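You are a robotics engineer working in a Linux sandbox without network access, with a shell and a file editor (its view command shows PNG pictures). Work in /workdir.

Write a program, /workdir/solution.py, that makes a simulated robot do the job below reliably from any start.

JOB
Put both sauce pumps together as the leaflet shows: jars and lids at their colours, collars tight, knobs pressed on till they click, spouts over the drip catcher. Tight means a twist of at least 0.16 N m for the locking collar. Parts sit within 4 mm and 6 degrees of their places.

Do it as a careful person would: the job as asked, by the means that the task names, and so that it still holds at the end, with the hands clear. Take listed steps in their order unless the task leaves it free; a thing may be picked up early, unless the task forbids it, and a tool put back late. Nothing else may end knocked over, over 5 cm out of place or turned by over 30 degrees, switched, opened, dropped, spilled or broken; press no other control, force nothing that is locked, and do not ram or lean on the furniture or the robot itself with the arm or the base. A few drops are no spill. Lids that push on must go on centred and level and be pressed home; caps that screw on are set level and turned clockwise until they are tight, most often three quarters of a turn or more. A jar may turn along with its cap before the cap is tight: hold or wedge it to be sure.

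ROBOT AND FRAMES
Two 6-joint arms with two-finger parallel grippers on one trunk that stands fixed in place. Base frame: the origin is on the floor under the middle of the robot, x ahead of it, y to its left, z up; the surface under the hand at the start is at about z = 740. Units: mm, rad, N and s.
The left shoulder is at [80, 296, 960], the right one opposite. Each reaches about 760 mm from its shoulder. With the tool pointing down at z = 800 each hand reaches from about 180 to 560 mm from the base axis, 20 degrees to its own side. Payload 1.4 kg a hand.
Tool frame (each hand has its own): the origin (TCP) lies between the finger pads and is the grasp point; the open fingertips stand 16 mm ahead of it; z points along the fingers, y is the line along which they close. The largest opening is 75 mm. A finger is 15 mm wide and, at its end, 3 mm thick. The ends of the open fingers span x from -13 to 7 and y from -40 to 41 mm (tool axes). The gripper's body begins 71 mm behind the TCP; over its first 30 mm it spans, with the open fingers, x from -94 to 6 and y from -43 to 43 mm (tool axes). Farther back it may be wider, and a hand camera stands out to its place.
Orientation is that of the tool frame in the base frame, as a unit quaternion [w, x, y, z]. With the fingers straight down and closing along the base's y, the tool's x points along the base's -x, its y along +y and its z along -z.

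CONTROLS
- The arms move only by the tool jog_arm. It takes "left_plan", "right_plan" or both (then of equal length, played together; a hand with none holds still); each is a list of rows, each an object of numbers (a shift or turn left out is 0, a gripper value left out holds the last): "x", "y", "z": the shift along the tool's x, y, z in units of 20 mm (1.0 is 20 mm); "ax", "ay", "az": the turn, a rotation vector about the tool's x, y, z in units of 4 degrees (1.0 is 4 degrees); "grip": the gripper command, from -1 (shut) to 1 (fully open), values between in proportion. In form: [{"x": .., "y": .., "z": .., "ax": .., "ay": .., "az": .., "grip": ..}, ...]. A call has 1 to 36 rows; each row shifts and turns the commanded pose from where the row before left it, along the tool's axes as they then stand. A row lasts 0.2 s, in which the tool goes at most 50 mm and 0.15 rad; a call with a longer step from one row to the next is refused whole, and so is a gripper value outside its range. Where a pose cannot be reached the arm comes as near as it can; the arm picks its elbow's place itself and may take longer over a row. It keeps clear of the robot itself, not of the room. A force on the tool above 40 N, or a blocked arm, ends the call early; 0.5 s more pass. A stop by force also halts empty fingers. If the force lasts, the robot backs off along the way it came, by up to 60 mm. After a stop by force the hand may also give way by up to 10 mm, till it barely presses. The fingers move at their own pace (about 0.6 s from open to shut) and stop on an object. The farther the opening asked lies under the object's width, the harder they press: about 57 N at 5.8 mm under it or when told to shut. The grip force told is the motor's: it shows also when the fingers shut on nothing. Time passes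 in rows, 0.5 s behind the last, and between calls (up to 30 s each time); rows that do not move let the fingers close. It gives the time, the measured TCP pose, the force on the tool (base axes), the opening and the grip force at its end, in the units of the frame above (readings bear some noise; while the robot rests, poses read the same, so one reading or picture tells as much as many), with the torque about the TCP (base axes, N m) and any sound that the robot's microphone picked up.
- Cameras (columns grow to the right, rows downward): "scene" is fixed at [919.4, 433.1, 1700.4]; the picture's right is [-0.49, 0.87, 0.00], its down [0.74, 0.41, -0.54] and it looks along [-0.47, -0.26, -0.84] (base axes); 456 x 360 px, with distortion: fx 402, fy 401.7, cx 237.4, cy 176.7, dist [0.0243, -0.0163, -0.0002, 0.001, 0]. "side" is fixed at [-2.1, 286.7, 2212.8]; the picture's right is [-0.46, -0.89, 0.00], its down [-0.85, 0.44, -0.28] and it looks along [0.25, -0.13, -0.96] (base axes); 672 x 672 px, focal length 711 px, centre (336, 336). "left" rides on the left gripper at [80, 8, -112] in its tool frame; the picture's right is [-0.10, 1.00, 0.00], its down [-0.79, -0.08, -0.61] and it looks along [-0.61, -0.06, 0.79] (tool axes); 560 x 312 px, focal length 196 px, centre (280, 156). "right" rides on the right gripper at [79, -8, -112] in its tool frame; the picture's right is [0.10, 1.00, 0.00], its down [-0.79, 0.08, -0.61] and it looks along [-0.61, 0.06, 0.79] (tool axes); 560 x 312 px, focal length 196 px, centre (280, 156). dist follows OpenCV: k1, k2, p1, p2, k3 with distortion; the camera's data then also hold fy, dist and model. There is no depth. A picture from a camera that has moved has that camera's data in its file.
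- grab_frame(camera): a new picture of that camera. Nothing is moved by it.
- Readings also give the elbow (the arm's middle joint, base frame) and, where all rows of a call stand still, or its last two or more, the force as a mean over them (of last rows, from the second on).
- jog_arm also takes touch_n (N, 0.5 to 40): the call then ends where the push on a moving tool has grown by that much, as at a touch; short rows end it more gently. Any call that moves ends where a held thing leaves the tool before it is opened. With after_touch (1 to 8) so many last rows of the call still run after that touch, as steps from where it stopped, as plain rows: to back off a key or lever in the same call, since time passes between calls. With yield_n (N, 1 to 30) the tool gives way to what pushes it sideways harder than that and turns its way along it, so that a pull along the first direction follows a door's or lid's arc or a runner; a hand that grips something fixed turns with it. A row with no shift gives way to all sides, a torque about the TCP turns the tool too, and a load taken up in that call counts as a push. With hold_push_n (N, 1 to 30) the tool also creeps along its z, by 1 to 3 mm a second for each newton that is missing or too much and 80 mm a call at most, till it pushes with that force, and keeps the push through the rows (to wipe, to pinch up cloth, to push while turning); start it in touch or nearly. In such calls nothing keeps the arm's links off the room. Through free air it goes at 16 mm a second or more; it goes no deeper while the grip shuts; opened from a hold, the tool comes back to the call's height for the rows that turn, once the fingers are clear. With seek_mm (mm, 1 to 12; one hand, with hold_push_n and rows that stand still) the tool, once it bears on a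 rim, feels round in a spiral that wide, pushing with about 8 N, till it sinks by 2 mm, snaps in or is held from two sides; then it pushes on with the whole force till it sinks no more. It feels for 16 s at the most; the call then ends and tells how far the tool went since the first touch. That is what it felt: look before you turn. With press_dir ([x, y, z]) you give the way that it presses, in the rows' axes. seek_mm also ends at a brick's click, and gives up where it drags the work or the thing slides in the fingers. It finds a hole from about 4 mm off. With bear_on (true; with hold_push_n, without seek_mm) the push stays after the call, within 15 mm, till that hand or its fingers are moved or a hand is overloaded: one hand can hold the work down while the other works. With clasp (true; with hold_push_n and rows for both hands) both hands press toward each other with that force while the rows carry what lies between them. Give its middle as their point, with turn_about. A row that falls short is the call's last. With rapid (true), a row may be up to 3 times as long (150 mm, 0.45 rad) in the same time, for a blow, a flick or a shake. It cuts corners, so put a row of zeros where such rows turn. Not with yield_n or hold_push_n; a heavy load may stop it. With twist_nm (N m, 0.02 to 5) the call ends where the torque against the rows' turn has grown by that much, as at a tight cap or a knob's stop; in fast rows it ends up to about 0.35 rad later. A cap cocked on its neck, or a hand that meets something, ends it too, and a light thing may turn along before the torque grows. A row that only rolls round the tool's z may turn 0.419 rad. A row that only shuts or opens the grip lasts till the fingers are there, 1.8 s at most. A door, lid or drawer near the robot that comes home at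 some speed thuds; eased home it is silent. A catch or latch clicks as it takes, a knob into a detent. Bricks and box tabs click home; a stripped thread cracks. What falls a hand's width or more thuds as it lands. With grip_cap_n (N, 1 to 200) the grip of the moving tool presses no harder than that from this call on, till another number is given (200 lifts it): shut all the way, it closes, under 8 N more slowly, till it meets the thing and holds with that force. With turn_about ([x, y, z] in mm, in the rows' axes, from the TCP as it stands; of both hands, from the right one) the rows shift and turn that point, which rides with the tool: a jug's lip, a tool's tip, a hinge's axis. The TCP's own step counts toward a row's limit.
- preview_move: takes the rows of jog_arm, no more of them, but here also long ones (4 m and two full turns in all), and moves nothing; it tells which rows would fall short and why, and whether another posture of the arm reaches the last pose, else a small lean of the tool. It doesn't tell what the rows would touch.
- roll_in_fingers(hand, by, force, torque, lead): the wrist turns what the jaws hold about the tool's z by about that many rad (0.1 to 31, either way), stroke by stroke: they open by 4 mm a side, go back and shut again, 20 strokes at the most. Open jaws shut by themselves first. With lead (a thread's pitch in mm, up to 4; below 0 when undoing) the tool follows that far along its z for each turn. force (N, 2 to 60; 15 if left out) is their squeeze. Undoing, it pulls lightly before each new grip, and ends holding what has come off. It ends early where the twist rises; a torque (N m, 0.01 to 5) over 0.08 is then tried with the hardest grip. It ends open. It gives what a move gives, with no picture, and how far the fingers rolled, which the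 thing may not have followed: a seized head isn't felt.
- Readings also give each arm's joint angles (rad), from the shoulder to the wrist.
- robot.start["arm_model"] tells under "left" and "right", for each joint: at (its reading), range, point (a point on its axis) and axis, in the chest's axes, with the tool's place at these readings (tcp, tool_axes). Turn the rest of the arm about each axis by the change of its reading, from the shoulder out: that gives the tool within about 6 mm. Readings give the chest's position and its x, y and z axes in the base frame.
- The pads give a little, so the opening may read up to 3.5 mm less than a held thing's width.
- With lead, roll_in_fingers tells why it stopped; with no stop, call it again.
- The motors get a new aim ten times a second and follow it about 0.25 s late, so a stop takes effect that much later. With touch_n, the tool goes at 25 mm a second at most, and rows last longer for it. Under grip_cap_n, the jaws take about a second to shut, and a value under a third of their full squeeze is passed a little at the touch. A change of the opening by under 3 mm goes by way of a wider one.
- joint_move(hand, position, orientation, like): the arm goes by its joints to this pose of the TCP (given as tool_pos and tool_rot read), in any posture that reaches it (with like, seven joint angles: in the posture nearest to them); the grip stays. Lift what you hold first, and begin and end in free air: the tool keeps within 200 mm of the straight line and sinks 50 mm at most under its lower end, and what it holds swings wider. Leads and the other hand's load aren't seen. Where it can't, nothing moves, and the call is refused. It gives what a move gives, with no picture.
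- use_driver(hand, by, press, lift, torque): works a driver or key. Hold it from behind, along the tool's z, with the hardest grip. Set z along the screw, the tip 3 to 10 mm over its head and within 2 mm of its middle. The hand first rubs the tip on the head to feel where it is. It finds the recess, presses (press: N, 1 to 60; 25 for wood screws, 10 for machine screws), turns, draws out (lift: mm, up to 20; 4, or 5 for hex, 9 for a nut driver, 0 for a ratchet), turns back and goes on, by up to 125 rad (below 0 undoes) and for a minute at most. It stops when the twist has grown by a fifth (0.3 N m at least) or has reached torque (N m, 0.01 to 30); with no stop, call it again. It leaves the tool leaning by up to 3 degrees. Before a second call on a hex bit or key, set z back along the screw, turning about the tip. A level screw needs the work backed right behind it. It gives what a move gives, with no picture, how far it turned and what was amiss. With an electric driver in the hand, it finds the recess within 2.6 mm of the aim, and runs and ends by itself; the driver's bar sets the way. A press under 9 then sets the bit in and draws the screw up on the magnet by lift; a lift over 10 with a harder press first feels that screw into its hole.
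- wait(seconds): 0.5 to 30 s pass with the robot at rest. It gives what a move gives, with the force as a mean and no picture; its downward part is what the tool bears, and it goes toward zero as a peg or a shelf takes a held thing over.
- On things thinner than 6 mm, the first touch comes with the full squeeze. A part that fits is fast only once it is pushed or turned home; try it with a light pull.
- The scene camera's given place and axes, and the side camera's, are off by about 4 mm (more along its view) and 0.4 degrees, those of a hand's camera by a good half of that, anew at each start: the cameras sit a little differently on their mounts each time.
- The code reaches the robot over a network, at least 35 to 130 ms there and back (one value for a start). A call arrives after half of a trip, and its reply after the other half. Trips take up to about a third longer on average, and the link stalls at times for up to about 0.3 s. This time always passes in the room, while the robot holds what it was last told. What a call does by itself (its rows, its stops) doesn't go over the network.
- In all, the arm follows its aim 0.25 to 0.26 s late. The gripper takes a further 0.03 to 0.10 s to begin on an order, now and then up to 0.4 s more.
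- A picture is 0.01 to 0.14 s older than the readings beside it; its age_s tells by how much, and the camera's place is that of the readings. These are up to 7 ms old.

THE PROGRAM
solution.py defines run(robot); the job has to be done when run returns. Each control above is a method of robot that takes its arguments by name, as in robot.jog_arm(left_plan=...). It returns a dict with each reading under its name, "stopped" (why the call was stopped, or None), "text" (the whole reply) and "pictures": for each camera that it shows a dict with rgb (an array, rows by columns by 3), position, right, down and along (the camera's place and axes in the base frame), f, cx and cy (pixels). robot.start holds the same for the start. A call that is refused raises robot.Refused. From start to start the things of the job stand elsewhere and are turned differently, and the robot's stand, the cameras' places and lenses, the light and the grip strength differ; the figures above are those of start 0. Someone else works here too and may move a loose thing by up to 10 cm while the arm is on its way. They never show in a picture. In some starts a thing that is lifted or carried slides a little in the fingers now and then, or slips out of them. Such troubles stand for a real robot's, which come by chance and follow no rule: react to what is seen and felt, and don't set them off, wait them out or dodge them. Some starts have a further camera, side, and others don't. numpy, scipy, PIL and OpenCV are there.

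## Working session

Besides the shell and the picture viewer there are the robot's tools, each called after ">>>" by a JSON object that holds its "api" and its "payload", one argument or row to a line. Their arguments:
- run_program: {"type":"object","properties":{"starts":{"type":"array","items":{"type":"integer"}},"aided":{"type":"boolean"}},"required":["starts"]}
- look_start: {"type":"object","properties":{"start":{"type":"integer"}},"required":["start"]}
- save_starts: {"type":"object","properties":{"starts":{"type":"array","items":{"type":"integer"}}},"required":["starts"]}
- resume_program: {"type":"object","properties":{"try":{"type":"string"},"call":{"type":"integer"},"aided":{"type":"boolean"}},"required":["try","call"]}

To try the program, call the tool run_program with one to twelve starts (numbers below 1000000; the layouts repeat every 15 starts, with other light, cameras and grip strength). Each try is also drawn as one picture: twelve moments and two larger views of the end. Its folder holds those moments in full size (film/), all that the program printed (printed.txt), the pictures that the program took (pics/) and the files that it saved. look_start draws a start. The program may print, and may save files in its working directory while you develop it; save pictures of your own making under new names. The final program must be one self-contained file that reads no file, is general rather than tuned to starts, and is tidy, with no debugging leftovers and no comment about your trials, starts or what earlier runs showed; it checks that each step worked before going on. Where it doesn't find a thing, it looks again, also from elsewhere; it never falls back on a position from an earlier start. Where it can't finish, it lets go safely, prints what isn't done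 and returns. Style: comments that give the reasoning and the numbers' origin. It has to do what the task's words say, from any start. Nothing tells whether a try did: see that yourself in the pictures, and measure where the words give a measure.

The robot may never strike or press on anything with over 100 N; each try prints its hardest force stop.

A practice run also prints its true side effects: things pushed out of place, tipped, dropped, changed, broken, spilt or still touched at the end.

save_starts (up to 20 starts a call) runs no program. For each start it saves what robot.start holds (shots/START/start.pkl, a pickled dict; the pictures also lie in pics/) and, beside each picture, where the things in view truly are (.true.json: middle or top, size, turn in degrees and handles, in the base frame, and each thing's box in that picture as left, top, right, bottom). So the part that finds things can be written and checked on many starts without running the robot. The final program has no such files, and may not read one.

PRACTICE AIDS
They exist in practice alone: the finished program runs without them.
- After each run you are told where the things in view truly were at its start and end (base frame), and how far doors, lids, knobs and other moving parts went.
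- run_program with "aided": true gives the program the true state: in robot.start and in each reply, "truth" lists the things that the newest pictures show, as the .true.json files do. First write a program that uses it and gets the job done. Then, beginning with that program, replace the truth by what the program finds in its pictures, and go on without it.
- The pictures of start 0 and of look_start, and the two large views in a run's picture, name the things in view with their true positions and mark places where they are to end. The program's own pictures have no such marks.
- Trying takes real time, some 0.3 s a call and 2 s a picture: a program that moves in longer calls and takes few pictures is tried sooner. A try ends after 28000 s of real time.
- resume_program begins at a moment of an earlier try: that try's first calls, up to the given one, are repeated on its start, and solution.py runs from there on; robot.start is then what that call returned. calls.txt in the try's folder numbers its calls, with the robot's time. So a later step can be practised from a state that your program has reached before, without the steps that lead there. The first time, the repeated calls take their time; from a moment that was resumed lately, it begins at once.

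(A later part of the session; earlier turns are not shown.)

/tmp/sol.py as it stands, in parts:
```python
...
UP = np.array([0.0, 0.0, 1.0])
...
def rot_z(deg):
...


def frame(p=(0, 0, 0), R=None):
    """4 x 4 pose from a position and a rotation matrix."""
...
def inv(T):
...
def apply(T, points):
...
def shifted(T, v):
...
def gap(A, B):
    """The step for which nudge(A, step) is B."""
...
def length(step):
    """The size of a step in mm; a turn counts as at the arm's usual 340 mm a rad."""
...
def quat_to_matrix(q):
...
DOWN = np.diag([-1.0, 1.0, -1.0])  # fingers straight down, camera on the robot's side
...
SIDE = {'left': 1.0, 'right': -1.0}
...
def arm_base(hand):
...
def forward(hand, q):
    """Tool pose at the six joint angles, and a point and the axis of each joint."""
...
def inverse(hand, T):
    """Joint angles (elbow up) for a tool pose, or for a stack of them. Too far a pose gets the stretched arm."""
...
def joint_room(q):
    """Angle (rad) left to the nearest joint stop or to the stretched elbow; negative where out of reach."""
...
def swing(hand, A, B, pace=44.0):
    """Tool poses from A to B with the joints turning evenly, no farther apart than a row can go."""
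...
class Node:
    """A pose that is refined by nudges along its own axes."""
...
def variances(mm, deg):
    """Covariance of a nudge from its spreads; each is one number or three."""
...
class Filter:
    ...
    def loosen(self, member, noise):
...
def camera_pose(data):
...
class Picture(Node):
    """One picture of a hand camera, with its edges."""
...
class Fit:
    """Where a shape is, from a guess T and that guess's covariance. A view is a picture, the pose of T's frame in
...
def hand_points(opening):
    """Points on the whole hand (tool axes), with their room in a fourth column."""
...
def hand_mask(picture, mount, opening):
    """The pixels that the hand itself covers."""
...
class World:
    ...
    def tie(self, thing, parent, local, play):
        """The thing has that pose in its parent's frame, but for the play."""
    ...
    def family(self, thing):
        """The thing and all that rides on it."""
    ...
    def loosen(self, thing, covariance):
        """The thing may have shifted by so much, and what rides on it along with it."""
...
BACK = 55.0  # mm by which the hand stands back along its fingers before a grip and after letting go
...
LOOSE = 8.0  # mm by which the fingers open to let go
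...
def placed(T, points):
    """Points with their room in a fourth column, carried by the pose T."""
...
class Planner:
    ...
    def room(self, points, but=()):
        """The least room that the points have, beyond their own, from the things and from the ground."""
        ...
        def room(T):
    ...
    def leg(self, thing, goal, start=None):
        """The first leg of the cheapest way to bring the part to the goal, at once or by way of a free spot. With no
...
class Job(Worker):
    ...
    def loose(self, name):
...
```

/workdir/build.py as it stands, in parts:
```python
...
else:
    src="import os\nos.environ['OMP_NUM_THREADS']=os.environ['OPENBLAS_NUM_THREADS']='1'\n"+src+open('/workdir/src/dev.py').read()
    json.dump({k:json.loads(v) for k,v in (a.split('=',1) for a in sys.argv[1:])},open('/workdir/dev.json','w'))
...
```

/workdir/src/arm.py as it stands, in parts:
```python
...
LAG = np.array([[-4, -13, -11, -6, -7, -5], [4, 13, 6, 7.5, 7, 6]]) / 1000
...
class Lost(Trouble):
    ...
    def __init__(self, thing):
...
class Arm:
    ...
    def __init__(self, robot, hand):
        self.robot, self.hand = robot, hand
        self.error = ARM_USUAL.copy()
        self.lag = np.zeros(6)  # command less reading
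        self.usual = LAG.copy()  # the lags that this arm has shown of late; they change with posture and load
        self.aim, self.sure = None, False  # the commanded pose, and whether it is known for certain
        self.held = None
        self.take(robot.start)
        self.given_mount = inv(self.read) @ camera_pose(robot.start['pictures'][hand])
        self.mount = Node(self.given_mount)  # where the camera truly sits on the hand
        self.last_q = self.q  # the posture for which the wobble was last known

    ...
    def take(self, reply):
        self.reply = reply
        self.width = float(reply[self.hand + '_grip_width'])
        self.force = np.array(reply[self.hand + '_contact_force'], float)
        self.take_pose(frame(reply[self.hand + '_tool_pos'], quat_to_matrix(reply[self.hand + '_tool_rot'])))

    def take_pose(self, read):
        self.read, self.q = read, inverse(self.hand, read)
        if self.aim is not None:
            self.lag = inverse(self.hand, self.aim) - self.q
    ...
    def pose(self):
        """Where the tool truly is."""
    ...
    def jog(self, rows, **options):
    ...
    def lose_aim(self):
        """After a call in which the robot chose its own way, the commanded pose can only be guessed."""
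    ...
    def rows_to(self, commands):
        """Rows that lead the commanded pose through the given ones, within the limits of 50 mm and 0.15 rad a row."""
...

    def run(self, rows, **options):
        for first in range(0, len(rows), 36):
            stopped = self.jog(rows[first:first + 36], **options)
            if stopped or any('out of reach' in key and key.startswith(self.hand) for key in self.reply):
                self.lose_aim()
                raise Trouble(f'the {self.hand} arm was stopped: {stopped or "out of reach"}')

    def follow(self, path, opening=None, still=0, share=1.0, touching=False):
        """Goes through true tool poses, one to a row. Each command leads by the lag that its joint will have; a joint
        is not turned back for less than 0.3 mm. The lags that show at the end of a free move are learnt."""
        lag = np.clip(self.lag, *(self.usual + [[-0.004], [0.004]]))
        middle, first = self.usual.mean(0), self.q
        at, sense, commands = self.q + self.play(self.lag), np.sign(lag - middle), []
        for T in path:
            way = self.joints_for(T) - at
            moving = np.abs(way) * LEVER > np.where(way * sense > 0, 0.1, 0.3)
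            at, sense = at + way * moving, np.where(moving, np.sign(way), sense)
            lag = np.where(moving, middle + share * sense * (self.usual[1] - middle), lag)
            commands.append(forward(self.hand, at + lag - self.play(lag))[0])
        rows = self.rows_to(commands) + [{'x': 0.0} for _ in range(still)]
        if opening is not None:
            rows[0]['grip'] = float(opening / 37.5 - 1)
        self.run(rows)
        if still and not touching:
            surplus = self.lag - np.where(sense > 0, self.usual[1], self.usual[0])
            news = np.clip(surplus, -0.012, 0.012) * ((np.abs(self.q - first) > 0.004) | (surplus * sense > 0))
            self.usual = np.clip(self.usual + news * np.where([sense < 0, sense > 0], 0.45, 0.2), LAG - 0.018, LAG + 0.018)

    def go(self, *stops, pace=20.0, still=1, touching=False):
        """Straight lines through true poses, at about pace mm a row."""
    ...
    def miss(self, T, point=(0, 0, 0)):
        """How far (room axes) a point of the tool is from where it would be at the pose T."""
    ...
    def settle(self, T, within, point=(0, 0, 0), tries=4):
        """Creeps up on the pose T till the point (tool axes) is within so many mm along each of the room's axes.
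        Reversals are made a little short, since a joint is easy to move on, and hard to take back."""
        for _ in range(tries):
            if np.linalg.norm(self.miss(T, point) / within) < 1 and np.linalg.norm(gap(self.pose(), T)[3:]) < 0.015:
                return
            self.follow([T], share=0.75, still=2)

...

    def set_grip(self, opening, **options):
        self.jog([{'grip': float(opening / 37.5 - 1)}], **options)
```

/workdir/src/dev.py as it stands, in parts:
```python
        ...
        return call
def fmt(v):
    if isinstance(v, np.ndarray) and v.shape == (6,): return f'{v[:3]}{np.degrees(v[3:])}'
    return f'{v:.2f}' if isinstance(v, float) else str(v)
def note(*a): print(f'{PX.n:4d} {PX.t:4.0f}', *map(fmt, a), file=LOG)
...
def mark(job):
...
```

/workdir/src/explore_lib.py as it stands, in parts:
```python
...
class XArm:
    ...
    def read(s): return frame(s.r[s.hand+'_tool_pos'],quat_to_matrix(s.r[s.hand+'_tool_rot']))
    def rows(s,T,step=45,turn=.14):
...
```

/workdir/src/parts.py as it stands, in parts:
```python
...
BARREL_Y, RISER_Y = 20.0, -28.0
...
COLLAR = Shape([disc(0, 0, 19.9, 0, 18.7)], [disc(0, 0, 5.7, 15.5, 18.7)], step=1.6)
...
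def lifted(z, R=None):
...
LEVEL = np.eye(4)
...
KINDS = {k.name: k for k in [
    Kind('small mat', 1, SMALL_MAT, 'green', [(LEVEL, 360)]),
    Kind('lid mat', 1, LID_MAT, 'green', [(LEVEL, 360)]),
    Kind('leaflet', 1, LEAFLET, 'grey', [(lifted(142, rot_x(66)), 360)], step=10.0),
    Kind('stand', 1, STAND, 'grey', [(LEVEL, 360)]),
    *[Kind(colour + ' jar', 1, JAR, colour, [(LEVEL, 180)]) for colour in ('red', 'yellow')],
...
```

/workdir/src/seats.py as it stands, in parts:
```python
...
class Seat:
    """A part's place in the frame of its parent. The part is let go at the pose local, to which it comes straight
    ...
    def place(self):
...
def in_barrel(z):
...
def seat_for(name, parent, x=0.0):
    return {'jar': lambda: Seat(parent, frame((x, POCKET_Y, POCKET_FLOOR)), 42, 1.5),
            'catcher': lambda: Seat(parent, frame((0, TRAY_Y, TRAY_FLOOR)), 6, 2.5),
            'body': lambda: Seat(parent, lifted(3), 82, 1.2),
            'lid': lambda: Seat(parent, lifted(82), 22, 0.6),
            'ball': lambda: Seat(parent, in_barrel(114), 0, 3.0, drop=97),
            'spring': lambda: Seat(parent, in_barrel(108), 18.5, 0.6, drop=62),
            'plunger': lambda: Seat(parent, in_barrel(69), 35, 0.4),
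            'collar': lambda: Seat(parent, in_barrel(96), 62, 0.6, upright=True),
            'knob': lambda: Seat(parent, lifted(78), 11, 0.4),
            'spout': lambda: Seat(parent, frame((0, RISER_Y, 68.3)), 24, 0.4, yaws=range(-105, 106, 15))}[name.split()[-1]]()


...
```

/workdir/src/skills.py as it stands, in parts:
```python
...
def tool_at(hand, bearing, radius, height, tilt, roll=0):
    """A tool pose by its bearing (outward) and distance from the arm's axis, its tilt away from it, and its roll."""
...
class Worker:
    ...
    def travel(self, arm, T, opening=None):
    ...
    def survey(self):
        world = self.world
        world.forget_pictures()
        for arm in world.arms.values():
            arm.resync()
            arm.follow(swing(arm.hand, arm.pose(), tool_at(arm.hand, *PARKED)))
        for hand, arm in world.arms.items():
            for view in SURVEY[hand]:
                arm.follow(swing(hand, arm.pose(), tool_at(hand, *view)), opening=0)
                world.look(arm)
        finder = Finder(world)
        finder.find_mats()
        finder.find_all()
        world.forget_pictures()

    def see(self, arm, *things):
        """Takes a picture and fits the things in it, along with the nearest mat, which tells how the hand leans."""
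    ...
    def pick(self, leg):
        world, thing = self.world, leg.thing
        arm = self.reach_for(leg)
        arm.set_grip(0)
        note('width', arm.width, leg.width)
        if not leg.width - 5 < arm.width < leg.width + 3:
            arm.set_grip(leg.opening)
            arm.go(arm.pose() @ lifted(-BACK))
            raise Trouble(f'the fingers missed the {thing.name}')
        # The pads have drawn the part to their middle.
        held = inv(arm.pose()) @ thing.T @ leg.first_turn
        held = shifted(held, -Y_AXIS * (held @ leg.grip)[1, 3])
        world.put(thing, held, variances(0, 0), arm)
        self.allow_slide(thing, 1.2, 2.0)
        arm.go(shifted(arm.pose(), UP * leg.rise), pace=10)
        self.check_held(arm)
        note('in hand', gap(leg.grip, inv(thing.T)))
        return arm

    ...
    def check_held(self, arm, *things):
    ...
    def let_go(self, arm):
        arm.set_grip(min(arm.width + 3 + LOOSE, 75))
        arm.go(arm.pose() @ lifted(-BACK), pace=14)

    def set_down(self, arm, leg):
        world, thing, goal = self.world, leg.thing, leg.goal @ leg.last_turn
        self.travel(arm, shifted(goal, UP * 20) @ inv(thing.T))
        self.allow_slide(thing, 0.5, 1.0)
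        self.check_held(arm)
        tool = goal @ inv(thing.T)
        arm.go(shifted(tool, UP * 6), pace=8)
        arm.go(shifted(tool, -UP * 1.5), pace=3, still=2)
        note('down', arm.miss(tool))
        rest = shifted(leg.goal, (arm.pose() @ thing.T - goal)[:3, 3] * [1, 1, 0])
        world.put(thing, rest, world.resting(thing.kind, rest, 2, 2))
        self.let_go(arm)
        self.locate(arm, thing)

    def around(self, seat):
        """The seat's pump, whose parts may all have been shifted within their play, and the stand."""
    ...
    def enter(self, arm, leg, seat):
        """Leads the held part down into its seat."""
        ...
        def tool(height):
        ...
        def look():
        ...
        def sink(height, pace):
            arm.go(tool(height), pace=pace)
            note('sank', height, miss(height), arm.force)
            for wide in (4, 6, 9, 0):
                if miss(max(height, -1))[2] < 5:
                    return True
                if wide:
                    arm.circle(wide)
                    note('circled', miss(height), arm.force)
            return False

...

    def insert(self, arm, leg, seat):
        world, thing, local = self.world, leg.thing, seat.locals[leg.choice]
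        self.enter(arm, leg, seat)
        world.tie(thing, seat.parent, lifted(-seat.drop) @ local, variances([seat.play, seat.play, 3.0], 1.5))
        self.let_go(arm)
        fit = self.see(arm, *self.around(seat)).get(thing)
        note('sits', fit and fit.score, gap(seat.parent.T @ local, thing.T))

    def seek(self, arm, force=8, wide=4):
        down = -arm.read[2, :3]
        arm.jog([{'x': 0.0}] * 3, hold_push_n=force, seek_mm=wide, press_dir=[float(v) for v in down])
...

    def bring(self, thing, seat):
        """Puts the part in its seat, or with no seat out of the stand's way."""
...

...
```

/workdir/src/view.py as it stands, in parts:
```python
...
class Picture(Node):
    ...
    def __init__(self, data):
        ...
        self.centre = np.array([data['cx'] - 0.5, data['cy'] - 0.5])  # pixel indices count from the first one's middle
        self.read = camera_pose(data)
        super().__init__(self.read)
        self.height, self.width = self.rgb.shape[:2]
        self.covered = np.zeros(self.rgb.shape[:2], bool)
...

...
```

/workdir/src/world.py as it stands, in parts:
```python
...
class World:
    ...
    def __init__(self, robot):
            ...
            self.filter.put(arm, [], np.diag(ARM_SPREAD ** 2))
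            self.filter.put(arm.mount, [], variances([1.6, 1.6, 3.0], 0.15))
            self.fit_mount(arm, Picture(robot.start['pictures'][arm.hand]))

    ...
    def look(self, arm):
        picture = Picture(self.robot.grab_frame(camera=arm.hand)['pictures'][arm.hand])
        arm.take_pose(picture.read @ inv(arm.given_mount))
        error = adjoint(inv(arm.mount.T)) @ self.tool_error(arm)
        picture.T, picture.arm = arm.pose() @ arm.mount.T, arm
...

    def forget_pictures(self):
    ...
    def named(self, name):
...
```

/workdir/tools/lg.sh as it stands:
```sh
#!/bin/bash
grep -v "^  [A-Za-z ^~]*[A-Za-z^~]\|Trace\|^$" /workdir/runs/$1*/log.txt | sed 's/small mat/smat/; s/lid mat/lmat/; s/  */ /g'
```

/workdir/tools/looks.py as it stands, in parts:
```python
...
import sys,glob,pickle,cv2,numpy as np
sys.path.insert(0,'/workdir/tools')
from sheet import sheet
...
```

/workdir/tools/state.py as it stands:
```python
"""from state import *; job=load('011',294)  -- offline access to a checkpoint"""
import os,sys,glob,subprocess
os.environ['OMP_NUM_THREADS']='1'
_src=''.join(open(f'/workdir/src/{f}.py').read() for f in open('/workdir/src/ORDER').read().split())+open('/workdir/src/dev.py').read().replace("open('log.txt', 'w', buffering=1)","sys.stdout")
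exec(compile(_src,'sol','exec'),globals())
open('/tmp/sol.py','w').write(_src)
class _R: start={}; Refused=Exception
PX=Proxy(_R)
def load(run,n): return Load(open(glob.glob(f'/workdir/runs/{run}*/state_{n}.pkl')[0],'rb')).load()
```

```bash
cd /workdir; python3 - <<'E'
s=open('src/arm.py').read()
s=s.replace("self.follow([T], share=0.75, still=2)","self.follow([T], share=0.8, still=2)")
s=s.replace('''    def run(self, rows, **options):
        for first in range(0, len(rows), 36):
            stopped = self.jog(rows[first:first + 36], **options)
            if stopped or any(''','''    def twist(self):
        """The torque (N m) that meets a clockwise turn, as seen from above."""
        return float(self.reply[self.hand + '_torque'][2])

    def run(self, rows, **options):
        for first in range(0, len(rows), 36):
            stopped = self.jog(rows[first:first + 36], **options)
            if stopped and options:
                return self.lose_aim()
            if stopped or any(''')
s=s.replace("share=1.0, touching=False):","share=1.0, touching=False, **options):").replace("        self.run(rows)\n        if still and","        self.run(rows, **options)\n        if still and")
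open('src/arm.py','w').write(s)
s=open('src/skills.py').read()
s=s.replace("""            arm.go(tool(height), pace=pace)
""","""            arm.go(tool(height), pace=pace, touching=True)
""")
s=s.replace("arm.go(shifted(tool, -UP * 1.5), pace=3, still=2)","arm.go(shifted(tool, -UP * 1.5), pace=3, still=2, touching=True)")
old=s[s.index("    def seek"):s.index("    def bring")]
new='''    def stroke(self, arm, body):
        """The tool poses of the longest clockwise stroke that the wrist and the other pump's rod allow."""
        own = self.world.family(body.parent)
        hub = apply(body.T, (0, BARREL_Y, 114))
        ahead = math.degrees(math.atan2(*(hub - arm_base(arm.hand))[1::-1]))
        runs = [[]]
        for yaw in np.arange(ahead + 120, ahead - 121, -6):
            T = frame(hub, rot_z(yaw) @ DOWN)
            if joint_room(inverse(arm.hand, T)) > 0.06 and self.planner.room(placed(shifted(T, -UP * 4), hand_points(54)), own)[0] > 3:
                runs[-1].append(T)
            else:
                runs.append([])
        return max(runs, key=len)

    def screw(self, arm, collar, body):
        turned = 0
        while turned < 1800:
            stroke = self.stroke(arm, body)
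            here = min(range(len(stroke)), key=lambda k: length(gap(stroke[k], arm.pose())))
            arm.set_grip(54)
            arm.follow(stroke[here::-1], still=1)
            self.see(arm, *self.around(Seat(body, LEVEL, 0, 0)))
            stroke = self.stroke(arm, body)
            note('regrip', arm.miss(stroke[0]), len(stroke), 'collar', (inv(body.T) @ collar.T)[:3, 3])
            arm.settle(stroke[0], np.array([2, 2, 2]))
            arm.set_grip(0, grip_cap_n=20)
            start = arm.pose()
            arm.follow([shifted(T, (start - stroke[0])[:3, 3] * [0.5, 0.5, 1] - UP) for T in stroke[1:]], still=1, touching=True, twist_nm=0.2)
            angle = math.degrees(gap(start, arm.pose())[5]) % 360
            turned += angle
            note('turned', round(turned), arm.twist(), arm.width, arm.force)
            self.world.loosen(collar, variances([0, 0, 1.0], 0))
            if not arm.sure:
                note(arm.reply['text'][:400])
                arm.set_grip(0, grip_cap_n=200)
                for _ in range(12):
                    note('tighten', arm.twist(), arm.q[5])
                    if arm.twist() > 0.4:
                        return
                    arm.jog([{'az': 0.35}, {'x': 0.0}])
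                arm.lose_aim()

    def insert(self, arm, leg, seat):
        world, thing, local = self.world, leg.thing, seat.locals[leg.choice]
        self.enter(arm, leg, seat)
        world.tie(thing, seat.parent, lifted(-seat.drop) @ local, variances([seat.play, seat.play, 3.0], 1.5))
        if thing.name == 'collar':
            self.screw(arm, thing, seat.parent)
        self.let_go(arm)
        fit = self.see(arm, *self.around(seat)).get(thing)
        note('sits', fit and fit.score, gap(seat.parent.T @ local, thing.T))

'''
s=s.replace(old,new)
a=s.index("    def insert"); s=s[:a]+s[s.index("    def stroke"):]
s=s.replace("""        arm.set_grip(min(arm.width + 3 + LOOSE, 75))
        arm.go(arm.pose() @ lifted(-BACK), pace=14)""","""        arm.set_grip(min(arm.width + 3 + LOOSE, 75))
        arm.go(arm.pose() @ lifted(-BACK), pace=14, touching=not arm.sure)""")
open('src/skills.py','w').write(s)
s=open('src/dev.py').read()
s=s.replace("def fmt(v):","def fmt(v):\n    if isinstance(v, np.floating): v = float(v)")
open('src/dev.py','w').write(s)
E
./build.py resume='["014_start6",367]' stop=15
```

```text
2234 lines
```

>>> {"api": "resume_program", "payload": {
  "try": "014_start6",
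  "call": 367,
  "aided": true
}}

```text
start 6: the program ran to its end; ended at 915 s after 186 calls; force stops 0; side effects: none; picture: runs/019_start6/film.png
truly, at the start (base frame, mm): pump stand middle [402.0, 169.0, 766.0], turned -90.0 degrees; drip catcher middle [261.0, 534.0, 757.0], turned -95.0 degrees; red sauce jar middle [358.0, 491.0, 790.0], turned -95.0 degrees; pump body middle [486.0, 604.0, 800.0], turned -23.0 degrees; red jar lid middle [291.0, 371.0, 764.0], turned -95.0 degrees; valve ball middle [491.0, -247.0, 755.0], turned -66.0 degrees; pump spring middle [451.0, -105.0, 770.0], turned 59.0 degrees; pump plunger middle [500.0, -5.0, 792.0], turned -90.0 degrees; pump spout middle [561.0, -181.0, 752.0], turned -167.0 degrees; yellow sauce jar middle [365.0, 583.0, 790.0], turned -95.0 degrees; pump body middle [497.0, 485.0, 800.0], turned 167.0 degrees; yellow jar lid middle [434.0, 360.0, 764.0], turned -95.0 degrees; valve ball middle [426.0, -11.0, 755.0], turned -84.0 degrees; pump spring middle [212.0, -165.0, 762.0], turned -80.0 degrees; pump plunger middle [500.0, -75.0, 792.0], turned -90.0 degrees; pump spout middle [406.0, -314.0, 748.0], turned -55.0 degrees
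truly, at the end (base frame, mm): pump stand middle [327.0, 135.0, 766.0], turned -89.0 degrees; drip catcher middle [267.0, 133.0, 756.0], turned -89.0 degrees; red sauce jar middle [357.0, 186.0, 790.0], turned 90.0 degrees; pump body middle [357.0, 186.0, 804.0], turned -91.0 degrees; red jar lid middle [357.0, 186.0, 837.0], turned -91.0 degrees; pump plunger middle [379.0, 85.0, 867.0], turned 129.0 degrees; pump spout middle [561.0, -181.0, 752.0], turned -166.0 degrees; yellow sauce jar middle [359.0, 86.0, 790.0], turned 90.0 degrees; pump body middle [359.0, 86.0, 804.0], turned -91.0 degrees; yellow jar lid middle [360.0, 86.0, 837.0], turned -91.0 degrees; pump plunger middle [377.0, 186.0, 867.0], turned -72.0 degrees; pump spout middle [406.0, -314.0, 748.0], turned -55.0 degrees; locking collar middle [377.0, 186.0, 852.0], turned 137.0 degrees; pump knob middle [403.0, -173.0, 760.0], turned -60.0 degrees; locking collar middle [379.0, 86.0, 852.0], turned -176.0 degrees; pump knob middle [358.0, -247.0, 760.0], turned 46.0 degrees
```

```bash
cd /workdir; tools/lg.sh 019 | grep -v "fit"
```

```text
 367 532 LEG collar left True 0.40 39.60
 370 545 at [-1.4 -0.4 1.4]
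 371 545 seen [-0.6 -3.2 1.5]
 375 550 settled [ 0.1 0.4 -0.3]
 376 551 width 39.10 39.60
 378 552 in hand [ 2.1 0.2 -0.4][-0.1 -2.2 0. ]
 383 564 over [ 0.6 -0.4 5. ]
 384 566 sank 53 [ 1.1 -0.6 -0.7] [-0.3 -0.1 0.8]
 385 568 sank -4 [ 1.5 -0.5 4.6] [ 1.9 -0.8 6.3]
 388 572 regrip [-0.5 -2.2 0. ] 26 collar [-0.7 20.2 96.1]
 393 583 turned 150 0.04 39.90 [1.3 0.8 0.4]
 396 590 regrip [-0.2 -4.3 -0.3] 26 collar [-0.4 19.2 95.5]
 399 601 turned 299 0.06 39.90 [-1. 0.8 0.4]
 402 608 regrip [ 1.3 -4.1 0.3] 26 collar [-0.1 19.2 94.5]
 405 618 turned 448 0.09 39.50 [ 2.2 -1.1 0.9]
 408 624 regrip [-1.3 -4.9 0.4] 26 collar [ 0.1 19.3 93.8]
 411 635 turned 598 0.08 39.50 [ 3.8 -0.7 1. ]
 414 642 regrip [-1.2 -3.6 0.6] 26 collar [-0. 19.8 92.3]
 417 651 turned 747 0.06 39.50 [ 2.7 -0.2 1.1]
 420 658 regrip [-1.7 -3.3 0.1] 26 collar [-0.1 19.8 91.3]
 423 667 turned 896 0.08 39.10 [ 3.8 -0.7 0.6]
 426 674 regrip [-0.9 -3.4 0.5] 26 collar [-0. 20.1 90.4]
 430 685 turned 1046 0.05 39.10 [ 2. -0.3 0.5]
 433 692 regrip [-1.1 -3.5 0. ] 26 collar [-0.1 20. 89.5]
 436 697 << jog_arm {'stopped': 'stopped in row 6 (left hand): the torque grew by the amount asked; the commanded pose is now the measured one', 'stopped in row 6 (left hand)': 'the torque grew by the amount asked; the commanded pose is now the measured one'}
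 436 697 turned 1072 -0.08 39.10 [ 2.8 0.2 -0.7]
 436 697 time_s: 697.0
left_tool_pos: [379.3, 182.6, 864.0]
left_tool_rot: [0.015, -0.611, 0.792, 0.005]
left_contact_force: [2.8, 0.2, -0.7]
left_torque: [0.0, -0.03, -0.08]
left_grip_width: 39.1
left_grip_force: 17.8
left_joint angles: [0.237, 0.333, 0.0, 1.902, 0.894, 1.599, 1.55]
left_elbow: [162.9, 275.1, 1209.1]
right_tool_pos: [324.8, -399.0, 978.0]
right_tool_rot: [0.028, 0.153, 0.988, -0.01]
right
 437 698 tighten 0.00 1.55
 438 699 tighten 0.05 1.54
 439 700 tighten 0.13 1.52
 440 701 tighten 0.22 1.51
 441 702 tighten 0.32 1.49
 442 703 tighten 0.33 1.47
 443 704 tighten 0.30 1.45
 444 705 tighten 0.32 1.42
 445 706 tighten 0.35 1.40
 446 707 tighten 0.35 1.37
 447 708 tighten 0.32 1.35
 448 709 tighten 0.34 1.33
 452 713 regrip [-2.5 -0.8 -1.8] 26 collar [-0.5 19.9 88.7]
 458 721 << jog_arm {'stopped': 'stopped in row 3 (left hand): the torque grew by the amount asked; the commanded pose is now the measured one', 'stopped in row 3 (left hand)': 'the torque grew by the amount asked; the commanded pose is now the measured one'}
 458 721 turned 1078 -0.10 39.50 [ 1.9 -0.2 -0.2]
 458 721 time_s: 721.1
left_tool_pos: [380.7, 181.5, 863.4]
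left_tool_rot: [-0.009, 0.724, -0.69, -0.001]
left_contact_force: [1.9, -0.2, -0.2]
left_torque: [0.02, -0.03, -0.1]
left_grip_width: 39.5
left_grip_force: 17.5
left_joint angles: [0.239, 0.297, 0.0, 1.957, 0.88, 1.588, 1.857]
left_elbow: [154.9, 277.0, 1212.1]
right_tool_pos: [324.8, -398.9, 978.1]
right_tool_rot: [0.028, 0.153, 0.988, -0.01]
rig
 459 722 tighten -0.04 1.86
 460 723 tighten 0.03 1.84
 461 724 tighten 0.09 1.82
 462 725 tighten 0.17 1.81
 463 726 tighten 0.40 1.81
 464 727 tighten 0.65 1.80
 467 730 sits 0.58 [ 0.2 0.7 -7. ][-0.1 -2.3 0. ]
 467 730 MARK 14 cpu 10
 467 730 LEG collar right False 1.80 39.60
 472 740 at [-2.8 0.4 -1.3]
 473 740 seen [-6. 2.8 -0.7]
 474 741 settled [-0.3 0.4 -0.7]
 475 743 width 38.80 39.60
 477 744 in hand [ 1. -0.1 1.5][ 0.1 -1.8 -0.4]
 481 750 down [-1. -1.1 0.5]
 484 752 LEG collar left True 0.30 39.60
 488 761 at [-1.3 1.7 -0.3]
 489 761 seen [-3.6 0.5 -0.2]
 493 766 settled [-0.2 0.7 -1.1]
 494 768 width 39.50 39.60
 496 769 in hand [1.6 0.2 0.8][-0.2 -2.9 -0.1]
 502 780 over [-0.3 -0.6 3.8]
 503 782 sank 53 [-1.1 0.4 -0.5] [-0.4 -0.6 1.3]
 504 784 sank -4 [-1.4 0. 3.3] [ 1. -0.6 4.7]
 507 793 regrip [ 0.1 -2.4 3. ] 35 collar [-0.8 20.6 95.1]
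 511 805 turned 203 0.05 39.50 [ 2.4 -2.5 0. ]
 514 814 regrip [-0.3 -3.7 1.1] 35 collar [-0.2 20.5 94.1]
 517 825 turned 407 0.06 40.30 [ 1. -2.8 -0.5]
 520 834 regrip [-0.7 -1.5 0.5] 35 collar [-0.1 20.7 92.9]
 522 846 turned 611 0.02 40.30 [ 1.3 -1.9 0.7]
 525 855 regrip [-1.7 -0.1 -0. ] 35 collar [ 0.2 20.7 92.2]
 527 866 turned 815 0.06 40.30 [ 2.8 -3.6 0.1]
 530 874 regrip [-0.7 -1. -0.5] 35 collar [ 0.3 20.4 91.3]
 532 885 turned 1020 0.04 39.50 [ 1.9 -1.4 0.5]
 535 894 regrip [-1.7 -0.5 -1.1] 35 collar [ 0.4 20.6 90.4]
 538 900 << jog_arm {'stopped': 'stopped in row 10 (left hand): the torque grew by the amount asked; the commanded pose is now the measured one', 'stopped in row 10 (left hand)': 'the torque grew by the amount asked; the commanded pose is now the measured one'}
 538 900 turned 1073 -0.03 39.50 [ 1. -1. 0.]
 538 900 time_s: 900.4
left_tool_pos: [377.7, 81.8, 862.8]
left_tool_rot: [0.009, 0.017, 1.0, 0.002]
left_contact_force: [1.0, -1.0, 0.0]
left_torque: [0.05, 0.0, -0.03]
left_grip_width: 39.5
left_grip_force: 17.3
left_joint angles: [0.552, 0.637, 0.0, 1.447, 1.044, 1.583, 0.515]
left_elbow: [211.1, 207.0, 1171.9]
right_tool_pos: [328.4, -397.0, 983.5]
right_tool_rot: [0.041, 0.152, 0.987, -0.008]
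right_co
 539 902 tighten -0.02 0.52
 540 903 tighten 0.06 0.50
 541 904 tighten 0.22 0.50
 542 904 tighten 0.28 0.49
 543 906 tighten 0.29 0.47
 544 906 tighten 0.33 0.45
 545 908 tighten 0.33 0.42
 546 908 tighten 0.36 0.40
 547 909 tighten 0.33 0.38
 548 910 tighten 0.36 0.36
 549 911 tighten 0.33 0.34
 550 912 tighten 0.43 0.33
 553 915 sits 0.67 [ 0.7 0.3 -5.4][-1.5 -0.3 -0. ]
 553 915 MARK 15 cpu 17
 553 915 END cpu 17 MB 86
```

```bash
cd /workdir; ls runs/019_start6/pics | head -8; ls runs/019_start6/looks | tr '\n' ' '; cat > /tmp/t.py <<'E'
import sys; sys.path.insert(0,'/workdir/tools')
from state import *
run=glob.glob('/workdir/runs/019*')[0]
looks=sorted(int(f.split('/')[-1][:-4]) for f in glob.glob(run+'/looks/*.pkl'))
js=sorted(glob.glob(run+'/pics/*.json')); js=js[len(js)-len(looks):]
job=load('014',367)
for a,b in ((0,1),(looks.index(471),looks.index(473)),(looks.index(487),looks.index(489))):
    R=[]
    for k in (a,b):
        D=pickle.load(open(f'{run}/looks/{looks[k]}.pkl','rb')); d=json.load(open(js[k])); d['rgb']=D['rgb']
        P=Picture(d); P.covered=hand_mask(P,D['mount'],D['width'])
        mat=[T for n,T,h,s in D['things'] if s and 'mat' in n][0]; nm=[n for n,T,h,s in D['things'] if s and 'mat' in n][0]
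        col=[T for n,T,h,s in D['things'] if s and n=='collar'][0]
        P.T=D['T']
        f=Fit([(P,np.eye(4),[])],KINDS[nm].shape,mat,variances(2,.6))
        g=Fit([(P,np.eye(4),[])],COLLAR,col,variances([3,3,.1],.1))
        R.append((P.read,D['T'],f.T,col,g.T,mat))
        print(looks[k],nm,round(f.score,2),'free-filter',gap(mat,f.T),'collar free-filter',round(g.score,2),gap(col,g.T)[:3],'collar in mat',(inv(f.T)@g.T)[:3,3],'world',(D['T']@col)[:3,3],(D['T']@mat)[:3,3])
    print(' cam move: read',fmt(gap(R[0][0],R[1][0])),' filter',fmt(gap(R[0][1],R[1][1])),' mat',fmt(gap(inv(R[0][2]),inv(R[1][2]))))
    print(' read err',fmt(gap(R[0][0],R[0][1])),fmt(gap(R[1][0],R[1][1])))
for a in job.world.arms.values():
    print(a.hand,np.degrees(a.error[:18]).round(2).tolist(),a.error[18:21],np.degrees(a.error[21:24]),a.error[24:27],np.degrees(a.error[27:]),fmt(gap(a.given_mount,a.mount.T)))
E
python3 /tmp/t.py
```

```text
414_left.json
414_left.png
416_left.json
416_left.png
418_left.json
418_left.png
426_left.json
426_left.png
369.pkl 371.pkl 378.pkl 381.pkl 383.pkl 388.pkl 396.pkl 402.pkl 408.pkl 414.pkl 420.pkl 426.pkl 433.pkl 452.pkl 467.pkl 471.pkl 473.pkl 477.pkl 479.pkl 484.pkl 487.pkl 489.pkl 496.pkl 498.pkl 500.pkl 507.pkl 514.pkl 520.pkl 525.pkl 530.pkl 535.pkl 553.pkl 369 small mat 0.6 free-filter [ 1.3 -0.1 -0.4 -0.   0.  -0. ] collar free-filter 0.71 [ 0. -0.  0.] collar in mat [  33.9 -104.4   10.1] world [ 276.3 -157.1  749. ] [ 381.4 -123.6  739.7]
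371 small mat 0.61 free-filter [ 1.6 -0.1 -0.1  0.   0.  -0. ] collar free-filter 0.59 [-0.  -0.1 -0. ] collar in mat [  33.8 -104.6    9.7] world [ 276.1 -157.1  748.9] [ 381.4 -123.6  739.8]
 cam move: read [ -1.6 -34.4  43.8][-0.5  0.3 -0.4]  filter [ -0.3 -33.8  43.7][-0.4  0.3 -0.1]  mat [ -0.1 -34.2  43.9][-0.5  0.2 -0.2]
 read err [-0.8  0.6 12.2][-1.8 -2.   0.8] [-0.6  2.5 13.2][-1.8 -2.1  1.1]
471 small mat 0.81 free-filter [ 0.  0. -0.  0. -0.  0.] collar free-filter 0.71 [ 0. -0.  0.] collar in mat [227.7 -89.9   0.3] world [ 288.5 -350.2  741.1] [ 381.5 -123.7  739.8]
473 small mat 0.73 free-filter [-0.1  0.  -0.1  0.  -0.   0. ] collar free-filter 0.58 [ 0.  0. -0.] collar in mat [227.7 -90.4  -0.5] world [ 288.1 -350.1  741. ] [ 381.4 -123.7  739.8]
 cam move: read [ -8.5 -37.1  40.6][ 0.6  0.1 -1.3]  filter [ -5.5 -34.5  41.4][ 0.5  0.  -1. ]  mat [ -5.6 -34.4  42.1][ 0.7  0.1 -1. ]
 read err [ 0.3  3.9 -5.1][ 1.6 -4.   0. ] [ 0.3  5.4 -5.8][ 1.5 -4.   0.4]
487 small mat 0.73 free-filter [-0.2 -0.1 -0.  -0.  -0.  -0. ] collar free-filter 0.63 [ 0. -0. -0.] collar in mat [   2.3 -114.3    8.2] world [ 267.3 -124.2  748. ] [ 381.6 -123.7  739.8]
489 small mat 0.69 free-filter [0.4 0.2 0.1 0.  0.  0. ] collar free-filter 0.52 [ 0.1  0.  -0. ] collar in mat [   1.1 -114.3    8.4] world [ 267.3 -124.1  748. ] [ 381.6 -123.7  739.8]
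 cam move: read [  2.6 -31.   47.4][0.  0.1 0.5]  filter [  2.  -31.9  46.6][ 0.1 -0.1  0.6]  mat [  4.1 -30.4  46.7][ 0.5 -0.4  0.6]
 read err [12.4 -4.3 -0.4][ 0.8 -0.2  2.5] [13.1 -5.9 -1.6][ 1.  -0.3  2.6]
left [0.28, -0.01, 0.18, 0.84, -1.49, -1.66, 0.0, 0.04, -0.01, 0.49, 0.36, 0.3, -0.16, -0.05, -0.02, -0.05, -0.07, -0.05] [-3.5  3.6  1.1] [ 0.2 -0.4 -0. ] [-0.6 -0.4 -0.4] [-0.1 -0.2  0. ] [ 1.6 -0.4  2.3][-0.3  0.   0.1]
right [0.36, 0.13, -0.99, 3.63, 0.22, -2.07, 0.0, -0.01, 0.2, 0.65, 0.34, 0.3, -0.19, -0.05, -0.01, -0.02, 0.01, -0.01] [ 1.2 -2.7 -0.3] [-0.4 -0.1 -0. ] [0.6 0.4 0.1] [-0.1 -0.2 -0.2] [ 0.8  1.6 -3. ][ 0.1  0.  -0. ]
```

```bash
cd /workdir; cat > /tmp/t.py <<'E'
import sys; sys.path.insert(0,'/workdir/tools')
from state import *
L=[json.loads(l) for l in open(glob.glob('/workdir/runs/019*/lags.txt')[0])]
looks=sorted(int(f.split('/')[-1][:-4]) for f in glob.glob('/workdir/runs/019*/looks/*.pkl'))
for a,b in zip(L,L[1:]):
    if a['hand']==b['hand'] and b['n']==a['n']+2 and a['n']+1 in looks:
        print(a['n'],a['hand'],fmt(gap(forward(a['hand'],np.array(a['q']))[0],forward(a['hand'],np.array(b['q0']))[0])))
job=load('014',367)
for a in job.world.arms.values(): print(a.given_mount[:3,3])
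for s in (0,1,2,6):
    d=pickle.load(open(f'/workdir/shots/{s}/start.pkl','rb'))
    for h in SIDE: print(s,h,(inv(frame(d[h+'_tool_pos'],quat_to_matrix(d[h+'_tool_rot'])))@camera_pose(d['pictures'][h]))[:3,3],d[h+'_tool_rot'])
E
python3 /tmp/t.py
```

```text
368 left [ 0.8  2.9 -0.1][ 0.1 -0.   0. ]
370 left [ 0.7  2.7 -0.1][0.1 0.  0. ]
380 left [ 1.8  0.6 -0.3][-0. -0.  0.]
382 left [ 1.4  0.3 -0.2][ 0.1 -0.1  0. ]
387 left [ 2.   1.3 -0.2][-0. -0.  0.]
395 left [ 2.1  1.3 -0.3][ 0.1 -0.1  0.1]
401 left [ 2.   1.5 -0.3][ 0.1 -0.1  0.1]
407 left [ 1.9  1.3 -0.2][ 0.1 -0.   0.1]
413 left [ 2.1  1.3 -0.1][ 0.1 -0.1  0.1]
419 left [ 2.1  1.5 -0.1][ 0.  -0.1  0.1]
425 left [ 2.   1.1 -0.4][ 0.1 -0.   0. ]
432 left [ 1.8  1.4 -0.2][-0. -0.  0.]
451 left [ 1.9  1.  -0. ][-0.  -0.   0.2]
470 right [ 1.4 -1.9 -0.4][0.  0.1 0. ]
472 right [ 1.1 -1.9 -0.1][ 0.2  0.1 -0.1]
476 right [ 1.  -1.9 -0.2][ 0.1  0.1 -0.1]
478 right [ 1.1 -0.6 -0.1][0.1 0.1 0.1]
483 right [ 1.2 -0.6 -0.4][ 0.1  0.1 -0.1]
486 left [ 0.8  0.2 -0.1][-0.1 -0.1 -0. ]
488 left [ 0.7  0.  -0.3][-0.1  0.1  0.1]
495 left [ 0.9 -0.2  0.2][-0.  -0.1  0. ]
497 left [-0.2  3.  -0.1][0.1 0.  0.1]
499 left [-0.3  3.   0.2][0.1 0.  0. ]
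506 left [ 1.1  0.1 -0.3][-0.  -0.1  0. ]
513 left [ 1.3  0.3 -0. ][-0.   0.   0.1]
534 left [ 1.3  0.3 -0.3][-0.  -0.1  0.1]
[  78.9    6.2 -112.4]
[  79.8   -6.7 -111.6]
0 left [  78.     7.6 -112.3] [0.002, 0.001, 1.0, 0.003]
0 right [  80.5   -8.3 -111.8] [0.002, 0.002, 1.0, -0.006]
1 left [  80.8    8.4 -112.2] [0.003, 0.003, 1.0, 0.001]
1 right [  78.8   -8.1 -111.8] [0.003, -0.002, 1.0, -0.001]
2 left [  79.     6.2 -112.6] [0.0, 0.001, 1.0, -0.004]
2 right [  79.9   -6.9 -111.9] [0.0, -0.002, 1.0, 0.004]
6 left [  78.9    6.2 -112.4] [-0.004, 0.0, 1.0, 0.004]
6 right [  79.8   -6.7 -111.6] [0.011, 0.0, 1.0, 0.005]
```

```bash
cd /workdir; python3 - <<'E'
s=open('src/world.py').read()
s=s.replace("        arm.take_pose(picture.read @ inv(arm.given_mount))\n","")
s=s.replace("variances([1.6, 1.6, 3.0], 0.15))","variances([2.3, 2.3, 3.0], 0.15))")
open('src/world.py','w').write(s)
s=open('src/view.py').read()
s=s.replace("""        self.read = camera_pose(data)
        super().__init__(self.read)
""","""        super().__init__(camera_pose(data))
""")
open('src/view.py','w').write(s)
s=open('src/arm.py').read()
s=s.replace("""        self.given_mount = inv(self.read) @ camera_pose(robot.start['pictures'][hand])
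        self.mount = Node(self.given_mount)  # where the camera truly sits on the hand
""","""        self.mount = Node(inv(self.read) @ camera_pose(robot.start['pictures'][hand]))  # where the camera sits on the hand
""")
s=s.replace("""        self.take_pose(frame(reply[self.hand + '_tool_pos'], quat_to_matrix(reply[self.hand + '_tool_rot'])))

    def take_pose(self, read):
        self.read, self.q = read, inverse(self.hand, read)
""","""        self.read = frame(reply[self.hand + '_tool_pos'], quat_to_matrix(reply[self.hand + '_tool_rot']))
        self.q = inverse(self.hand, self.read)
        if 'now the measured one' in (reply.get('stopped') or ''):
            self.aim = self.read
""")
s=s.replace("""                return self.lose_aim()
""","""                return stopped
""")
s=s.replace("""        self.run(rows, **options)
        if still and not touching:""","""        stopped = self.run(rows, **options)
        if still and not touching:""")
s=s.replace("LAG - 0.018, LAG + 0.018)\n","LAG - 0.018, LAG + 0.018)\n        return stopped\n")
s=s.replace("""    def set_grip(self, opening, **options):
        self.jog([{'grip': float(opening / 37.5 - 1)}], **options)""","""    def set_grip(self, opening, squeeze=200):
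        self.jog([{'grip': float(opening / 37.5 - 1)}], grip_cap_n=squeeze)""")
open('src/arm.py','w').write(s)
s=open('src/skills.py').read()
s=s.replace("arm.follow(swing(hand, arm.pose(), tool_at(hand, *view)), opening=0)","arm.follow(swing(hand, arm.pose(), tool_at(hand, *view)), opening=0, still=1)")
s=s.replace("arm.set_grip(0, grip_cap_n=20)","arm.set_grip(0, 35)")
s=s.replace("            arm.follow([shifted(T, (start","            stopped = arm.follow([shifted(T, (start")
old=s[s.index("            if not arm.sure:\n                note(arm.reply"):s.index("    def insert")]
new='''            for _ in range(12 if stopped else 0):
                arm.run(arm.rows_to([arm.aim @ frame(R=rot_z(1.4))] * 2))
                note('tighten', arm.twist(), arm.q[5], arm.reply[arm.hand + '_grip_force'])
                if arm.twist() > 0.4:
                    return

'''
s=s.replace(old,new)
s=s.replace("note('width', arm.width, leg.width)","note('width', arm.width, leg.width, arm.reply[arm.hand + '_grip_force'])")
open('src/skills.py','w').write(s)
s=open('src/seats.py').read()
s=s.replace("in_barrel(114), 0, 3.0, drop=97","in_barrel(115.5), 0, 3.0, drop=100.5").replace("18.5, 0.6, drop=62","18.5, 0.6, drop=60.5").replace("in_barrel(69), 35","in_barrel(70.5), 33.5")
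open('src/seats.py','w').write(s)
E
cat > exp/knob1.py <<'E'
def main(job):
    w=job.world
    body=[b for b in w.named('body') if b.parent.name=='red jar'][0]
    plunger=[t for t in w.named('plunger') if t.parent is body][0]
    seat=seat_for('knob',plunger); thing=job.loose('knob')
    while True:
        leg=job.planner.leg(thing,seat.place()); note('LEG',leg.hand,leg.final,leg.cost)
        arm=job.pick(leg)
        if leg.final: break
        job.set_down(arm,leg)
    job.leg,job.seat=leg,seat; mark(job)
    def tool(h): return shifted(plunger.T@seat.locals[0]@leg.last_turn,UP*h)@inv(thing.T)
    def tr(): 
        return [(t['name'][5:],t['centre']) for t in PX.truth if t['name'] in('pump knob','pump plunger') and t['centre'][1]>150]
    job.travel(arm,tool(26)); job.check_held(arm,*job.around(seat)); note(arm.pose()[:3,2].round(2).tolist())
    arm.go(tool(16),pace=5); job.check_held(arm,*job.around(seat)); arm.settle(tool(15),np.array([.8,.8,4]))
    T0=tool(0)
    for h in (10,5,0,-5,-10,-15,-20,-30,-40,-50,-60,-70,-80,-90):
        arm.follow([shifted(T0,UP*(h+3)),shifted(T0,UP*h)],still=2,touching=True)
        w.look(arm); w.forget_pictures()
        note(h,arm.miss(T0),arm.force,np.degrees(gap(T0,arm.pose())[3:]),tr())
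        if 'click' in arm.reply['text']: break
    arm.go(shifted(T0,UP*0),pace=8,touching=True)
    w.look(arm); w.forget_pictures();note('back',arm.miss(T0),arm.force,tr())
    w.tie(thing,plunger,seat.locals[0],variances([.4,.4,4],1)); job.let_go(arm)
    job.see(arm,*job.around(seat)); note((inv(plunger.T)@thing.T)[:3,3],(inv(body.T)@thing.T)[:3,3],tr())
main(job)
E
./build.py resume='["019_start6",553]' script='"/workdir/exp/knob1.py"'
```

```text
2228 lines
```

>>> {"api": "resume_program", "payload": {
  "try": "019_start6",
  "call": 553,
  "aided": true
}}

```text
start 6: the program ran to its end; ended at 972 s after 54 calls; force stops 0; side effects: none; picture: runs/020_start6/film.png
truly, at the start (base frame, mm): pump stand middle [402.0, 169.0, 766.0], turned -90.0 degrees; drip catcher middle [261.0, 534.0, 757.0], turned -95.0 degrees; red sauce jar middle [358.0, 491.0, 790.0], turned -95.0 degrees; pump body middle [486.0, 604.0, 800.0], turned -23.0 degrees; red jar lid middle [291.0, 371.0, 764.0], turned -95.0 degrees; valve ball middle [491.0, -247.0, 755.0], turned -66.0 degrees; pump spring middle [451.0, -105.0, 770.0], turned 59.0 degrees; pump plunger middle [500.0, -5.0, 792.0], turned -90.0 degrees; pump spout middle [561.0, -181.0, 752.0], turned -167.0 degrees; yellow sauce jar middle [365.0, 583.0, 790.0], turned -95.0 degrees; pump body middle [497.0, 485.0, 800.0], turned 167.0 degrees; yellow jar lid middle [434.0, 360.0, 764.0], turned -95.0 degrees; valve ball middle [426.0, -11.0, 755.0], turned -84.0 degrees; pump spring middle [212.0, -165.0, 762.0], turned -80.0 degrees; pump plunger middle [500.0, -75.0, 792.0], turned -90.0 degrees; pump spout middle [406.0, -314.0, 748.0], turned -55.0 degrees
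truly, at the end (base frame, mm): pump stand middle [327.0, 135.0, 766.0], turned -89.0 degrees; drip catcher middle [267.0, 133.0, 756.0], turned -89.0 degrees; red sauce jar middle [357.0, 185.0, 790.0], turned 91.0 degrees; pump body middle [359.0, 187.0, 806.0], turned -89.0 degrees; red jar lid middle [360.0, 189.0, 838.0], turned -89.0 degrees; pump plunger middle [379.0, 85.0, 867.0], turned 129.0 degrees; pump spout middle [561.0, -181.0, 752.0], turned -166.0 degrees; yellow sauce jar middle [359.0, 86.0, 790.0], turned 90.0 degrees; pump body middle [359.0, 86.0, 804.0], turned -91.0 degrees; yellow jar lid middle [360.0, 86.0, 837.0], turned -91.0 degrees; pump plunger middle [380.0, 189.0, 869.0], turned -72.0 degrees; pump spout middle [406.0, -314.0, 748.0], turned -55.0 degrees; locking collar middle [380.0, 189.0, 853.0], turned 140.0 degrees; pump knob middle [403.0, -173.0, 760.0], turned -60.0 degrees; locking collar middle [379.0, 86.0, 852.0], turned -176.0 degrees; pump knob middle [382.0, 191.0, 915.0], turned 135.0 degrees
```

```bash
cd /workdir; tools/lg.sh 020
```

```text
 553 915 LEG right True 1.52
 557 925 fit smat:0.51/267/s2.0 knob:0.54/104/s0.6
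 558 927 at [ 0.1 -3. -2.8]
 559 927 fit smat:0.49/157/s0.8 knob:0.54/99/s1.4
 559 927 seen [ 0.7 -2.6 -3.2]
 563 932 settled [ 0.3 -0.2 -0.9]
 564 933 width 28.90 30.40 58.70
 566 934 fit smat:0.54/178/s1.3 knob:0.61/69/s2.0
 566 934 in hand [0.4 0. 1.4][0.3 3.4 0. ]
 566 934 MARK 15 cpu 5
 568 939 fit lmat:0.58/400/s2.0 stand:0.76/39/s1.7 body:0.82/52/s0.7 red jar:0.67/11/s0.4! red lid:0.69/197/s1.2 plunger:0.59/56/s0.2 collar:0.61/126/s1.0 knob:0.62/69/s0.5
 568 939 [0.25, 0.42, -0.87]
 570 940 fit lmat:0.58/397/s1.1 stand:0.82/55/s0.8 body:0.89/51/s0.4 red jar:0.64/11/s0.4! red lid:0.67/194/s0.5 plunger:0.72/36/s0.3 collar:0.67/125/s0.7 knob:0.59/68/s0.5
 576 947 10 [-2.5 -1.6 6. ] [ 1.8 3.9 -0.2] [0.1 0.5 0. ] [('plunger', [376.0, 185.0, 868.0]), ('knob', [375.0, 183.0, 918.0])]
 578 948 5 [-2.7 -1. 3.5] [3.3 5.2 1. ] [-0.1 0.1 -0.1] [('plunger', [376.0, 185.0, 868.0]), ('knob', [375.0, 184.0, 916.0])]
 580 950 0 [-0.8 -0.2 2.2] [1.7 5. 1.4] [-0.2 -0.3 0. ] [('plunger', [377.0, 186.0, 868.0]), ('knob', [376.0, 186.0, 915.0])]
 581 951 << jog_arm {'heard': 'snap'}
 582 951 -5 [0.5 1.3 0.8] [3.5 5.5 2.4] [ 0.1 -0.8 -0. ] [('plunger', [378.0, 186.0, 868.0]), ('knob', [378.0, 187.0, 914.0])]
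 584 953 -10 [-0. 1.1 0.7] [0.2 0.3 2.2] [ 0.1 -1.2 0. ] [('plunger', [378.0, 186.0, 867.0]), ('knob', [378.0, 187.0, 913.0])]
 586 954 -15 [-0.4 0.8 0.7] [1.7 4.3 3.8] [ 0.1 -1.7 0. ] [('plunger', [378.0, 186.0, 867.0]), ('knob', [378.0, 186.0, 913.0])]
 588 956 -20 [0.2 0.6 0.4] [2.1 3.4 5.3] [ 0.1 -1.8 0. ] [('plunger', [378.0, 186.0, 867.0]), ('knob', [378.0, 187.0, 913.0])]
 590 957 -30 [ 2.7 8.2 -1.2] [-0.1 1.3 9.7] [-0.4 -4. -0. ] [('plunger', [380.0, 191.0, 868.0]), ('knob', [381.0, 194.0, 914.0])]
 592 958 -40 [ 6.4 13. -1.4] [-1.2 0.1 10.4] [-0.3 -5.6 -0. ] [('plunger', [382.0, 195.0, 869.0]), ('knob', [384.0, 199.0, 915.0])]
 594 960 -50 [ 8.9 18.4 -2. ] [-1.7 -0.4 11.9] [-0.4 -7.6 -0.1] [('plunger', [384.0, 199.0, 869.0]), ('knob', [387.0, 204.0, 915.0])]
 596 961 -60 [ 9.6 24.3 -3.1] [-1.3 -0.7 13.2] [-0.5 -9. -0.2] [('plunger', [385.0, 203.0, 869.0]), ('knob', [389.0, 209.0, 915.0])]
 598 963 -70 [10.9 26.8 -3.9] [-1.7 -1.6 14.7] [-0.5 -9.8 -0.3] [('plunger', [386.0, 204.0, 870.0]), ('knob', [390.0, 212.0, 915.0])]
 600 964 -80 [12.9 29.6 -4.8] [-4.4 -5.4 14. ] [ -0.6 -10.9 -0.4] [('plunger', [387.0, 206.0, 870.0]), ('knob', [392.0, 215.0, 915.0])]
 602 966 -90 [16.2 33.3 -6. ] [-2.2 -4.6 16.7] [ -0.3 -12.5 -0.4] [('plunger', [389.0, 207.0, 871.0]), ('knob', [395.0, 218.0, 915.0])]
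 604 969 back [ 6.1 11.1 1.8] [-0.5 -1.5 -1.2] [('plunger', [381.0, 192.0, 870.0]), ('knob', [384.0, 197.0, 915.0])]
 607 972 fit smat:0.00/0! stand:0.76/138/s1.1 body:0.84/53/s3.4 red jar:0.57/127/s1.7 red lid:0.71/206/s3.3 plunger:0.57/26/s0.2 collar:0.68/118/s1.6 knob:0.64/103/s1.2
 607 972 [-0.3 0.2 80.5] [ 0.7 20.4 151.3] [('plunger', [380.0, 189.0, 869.0]), ('knob', [382.0, 191.0, 915.0])]
 607 972 END cpu 6 MB 83
```

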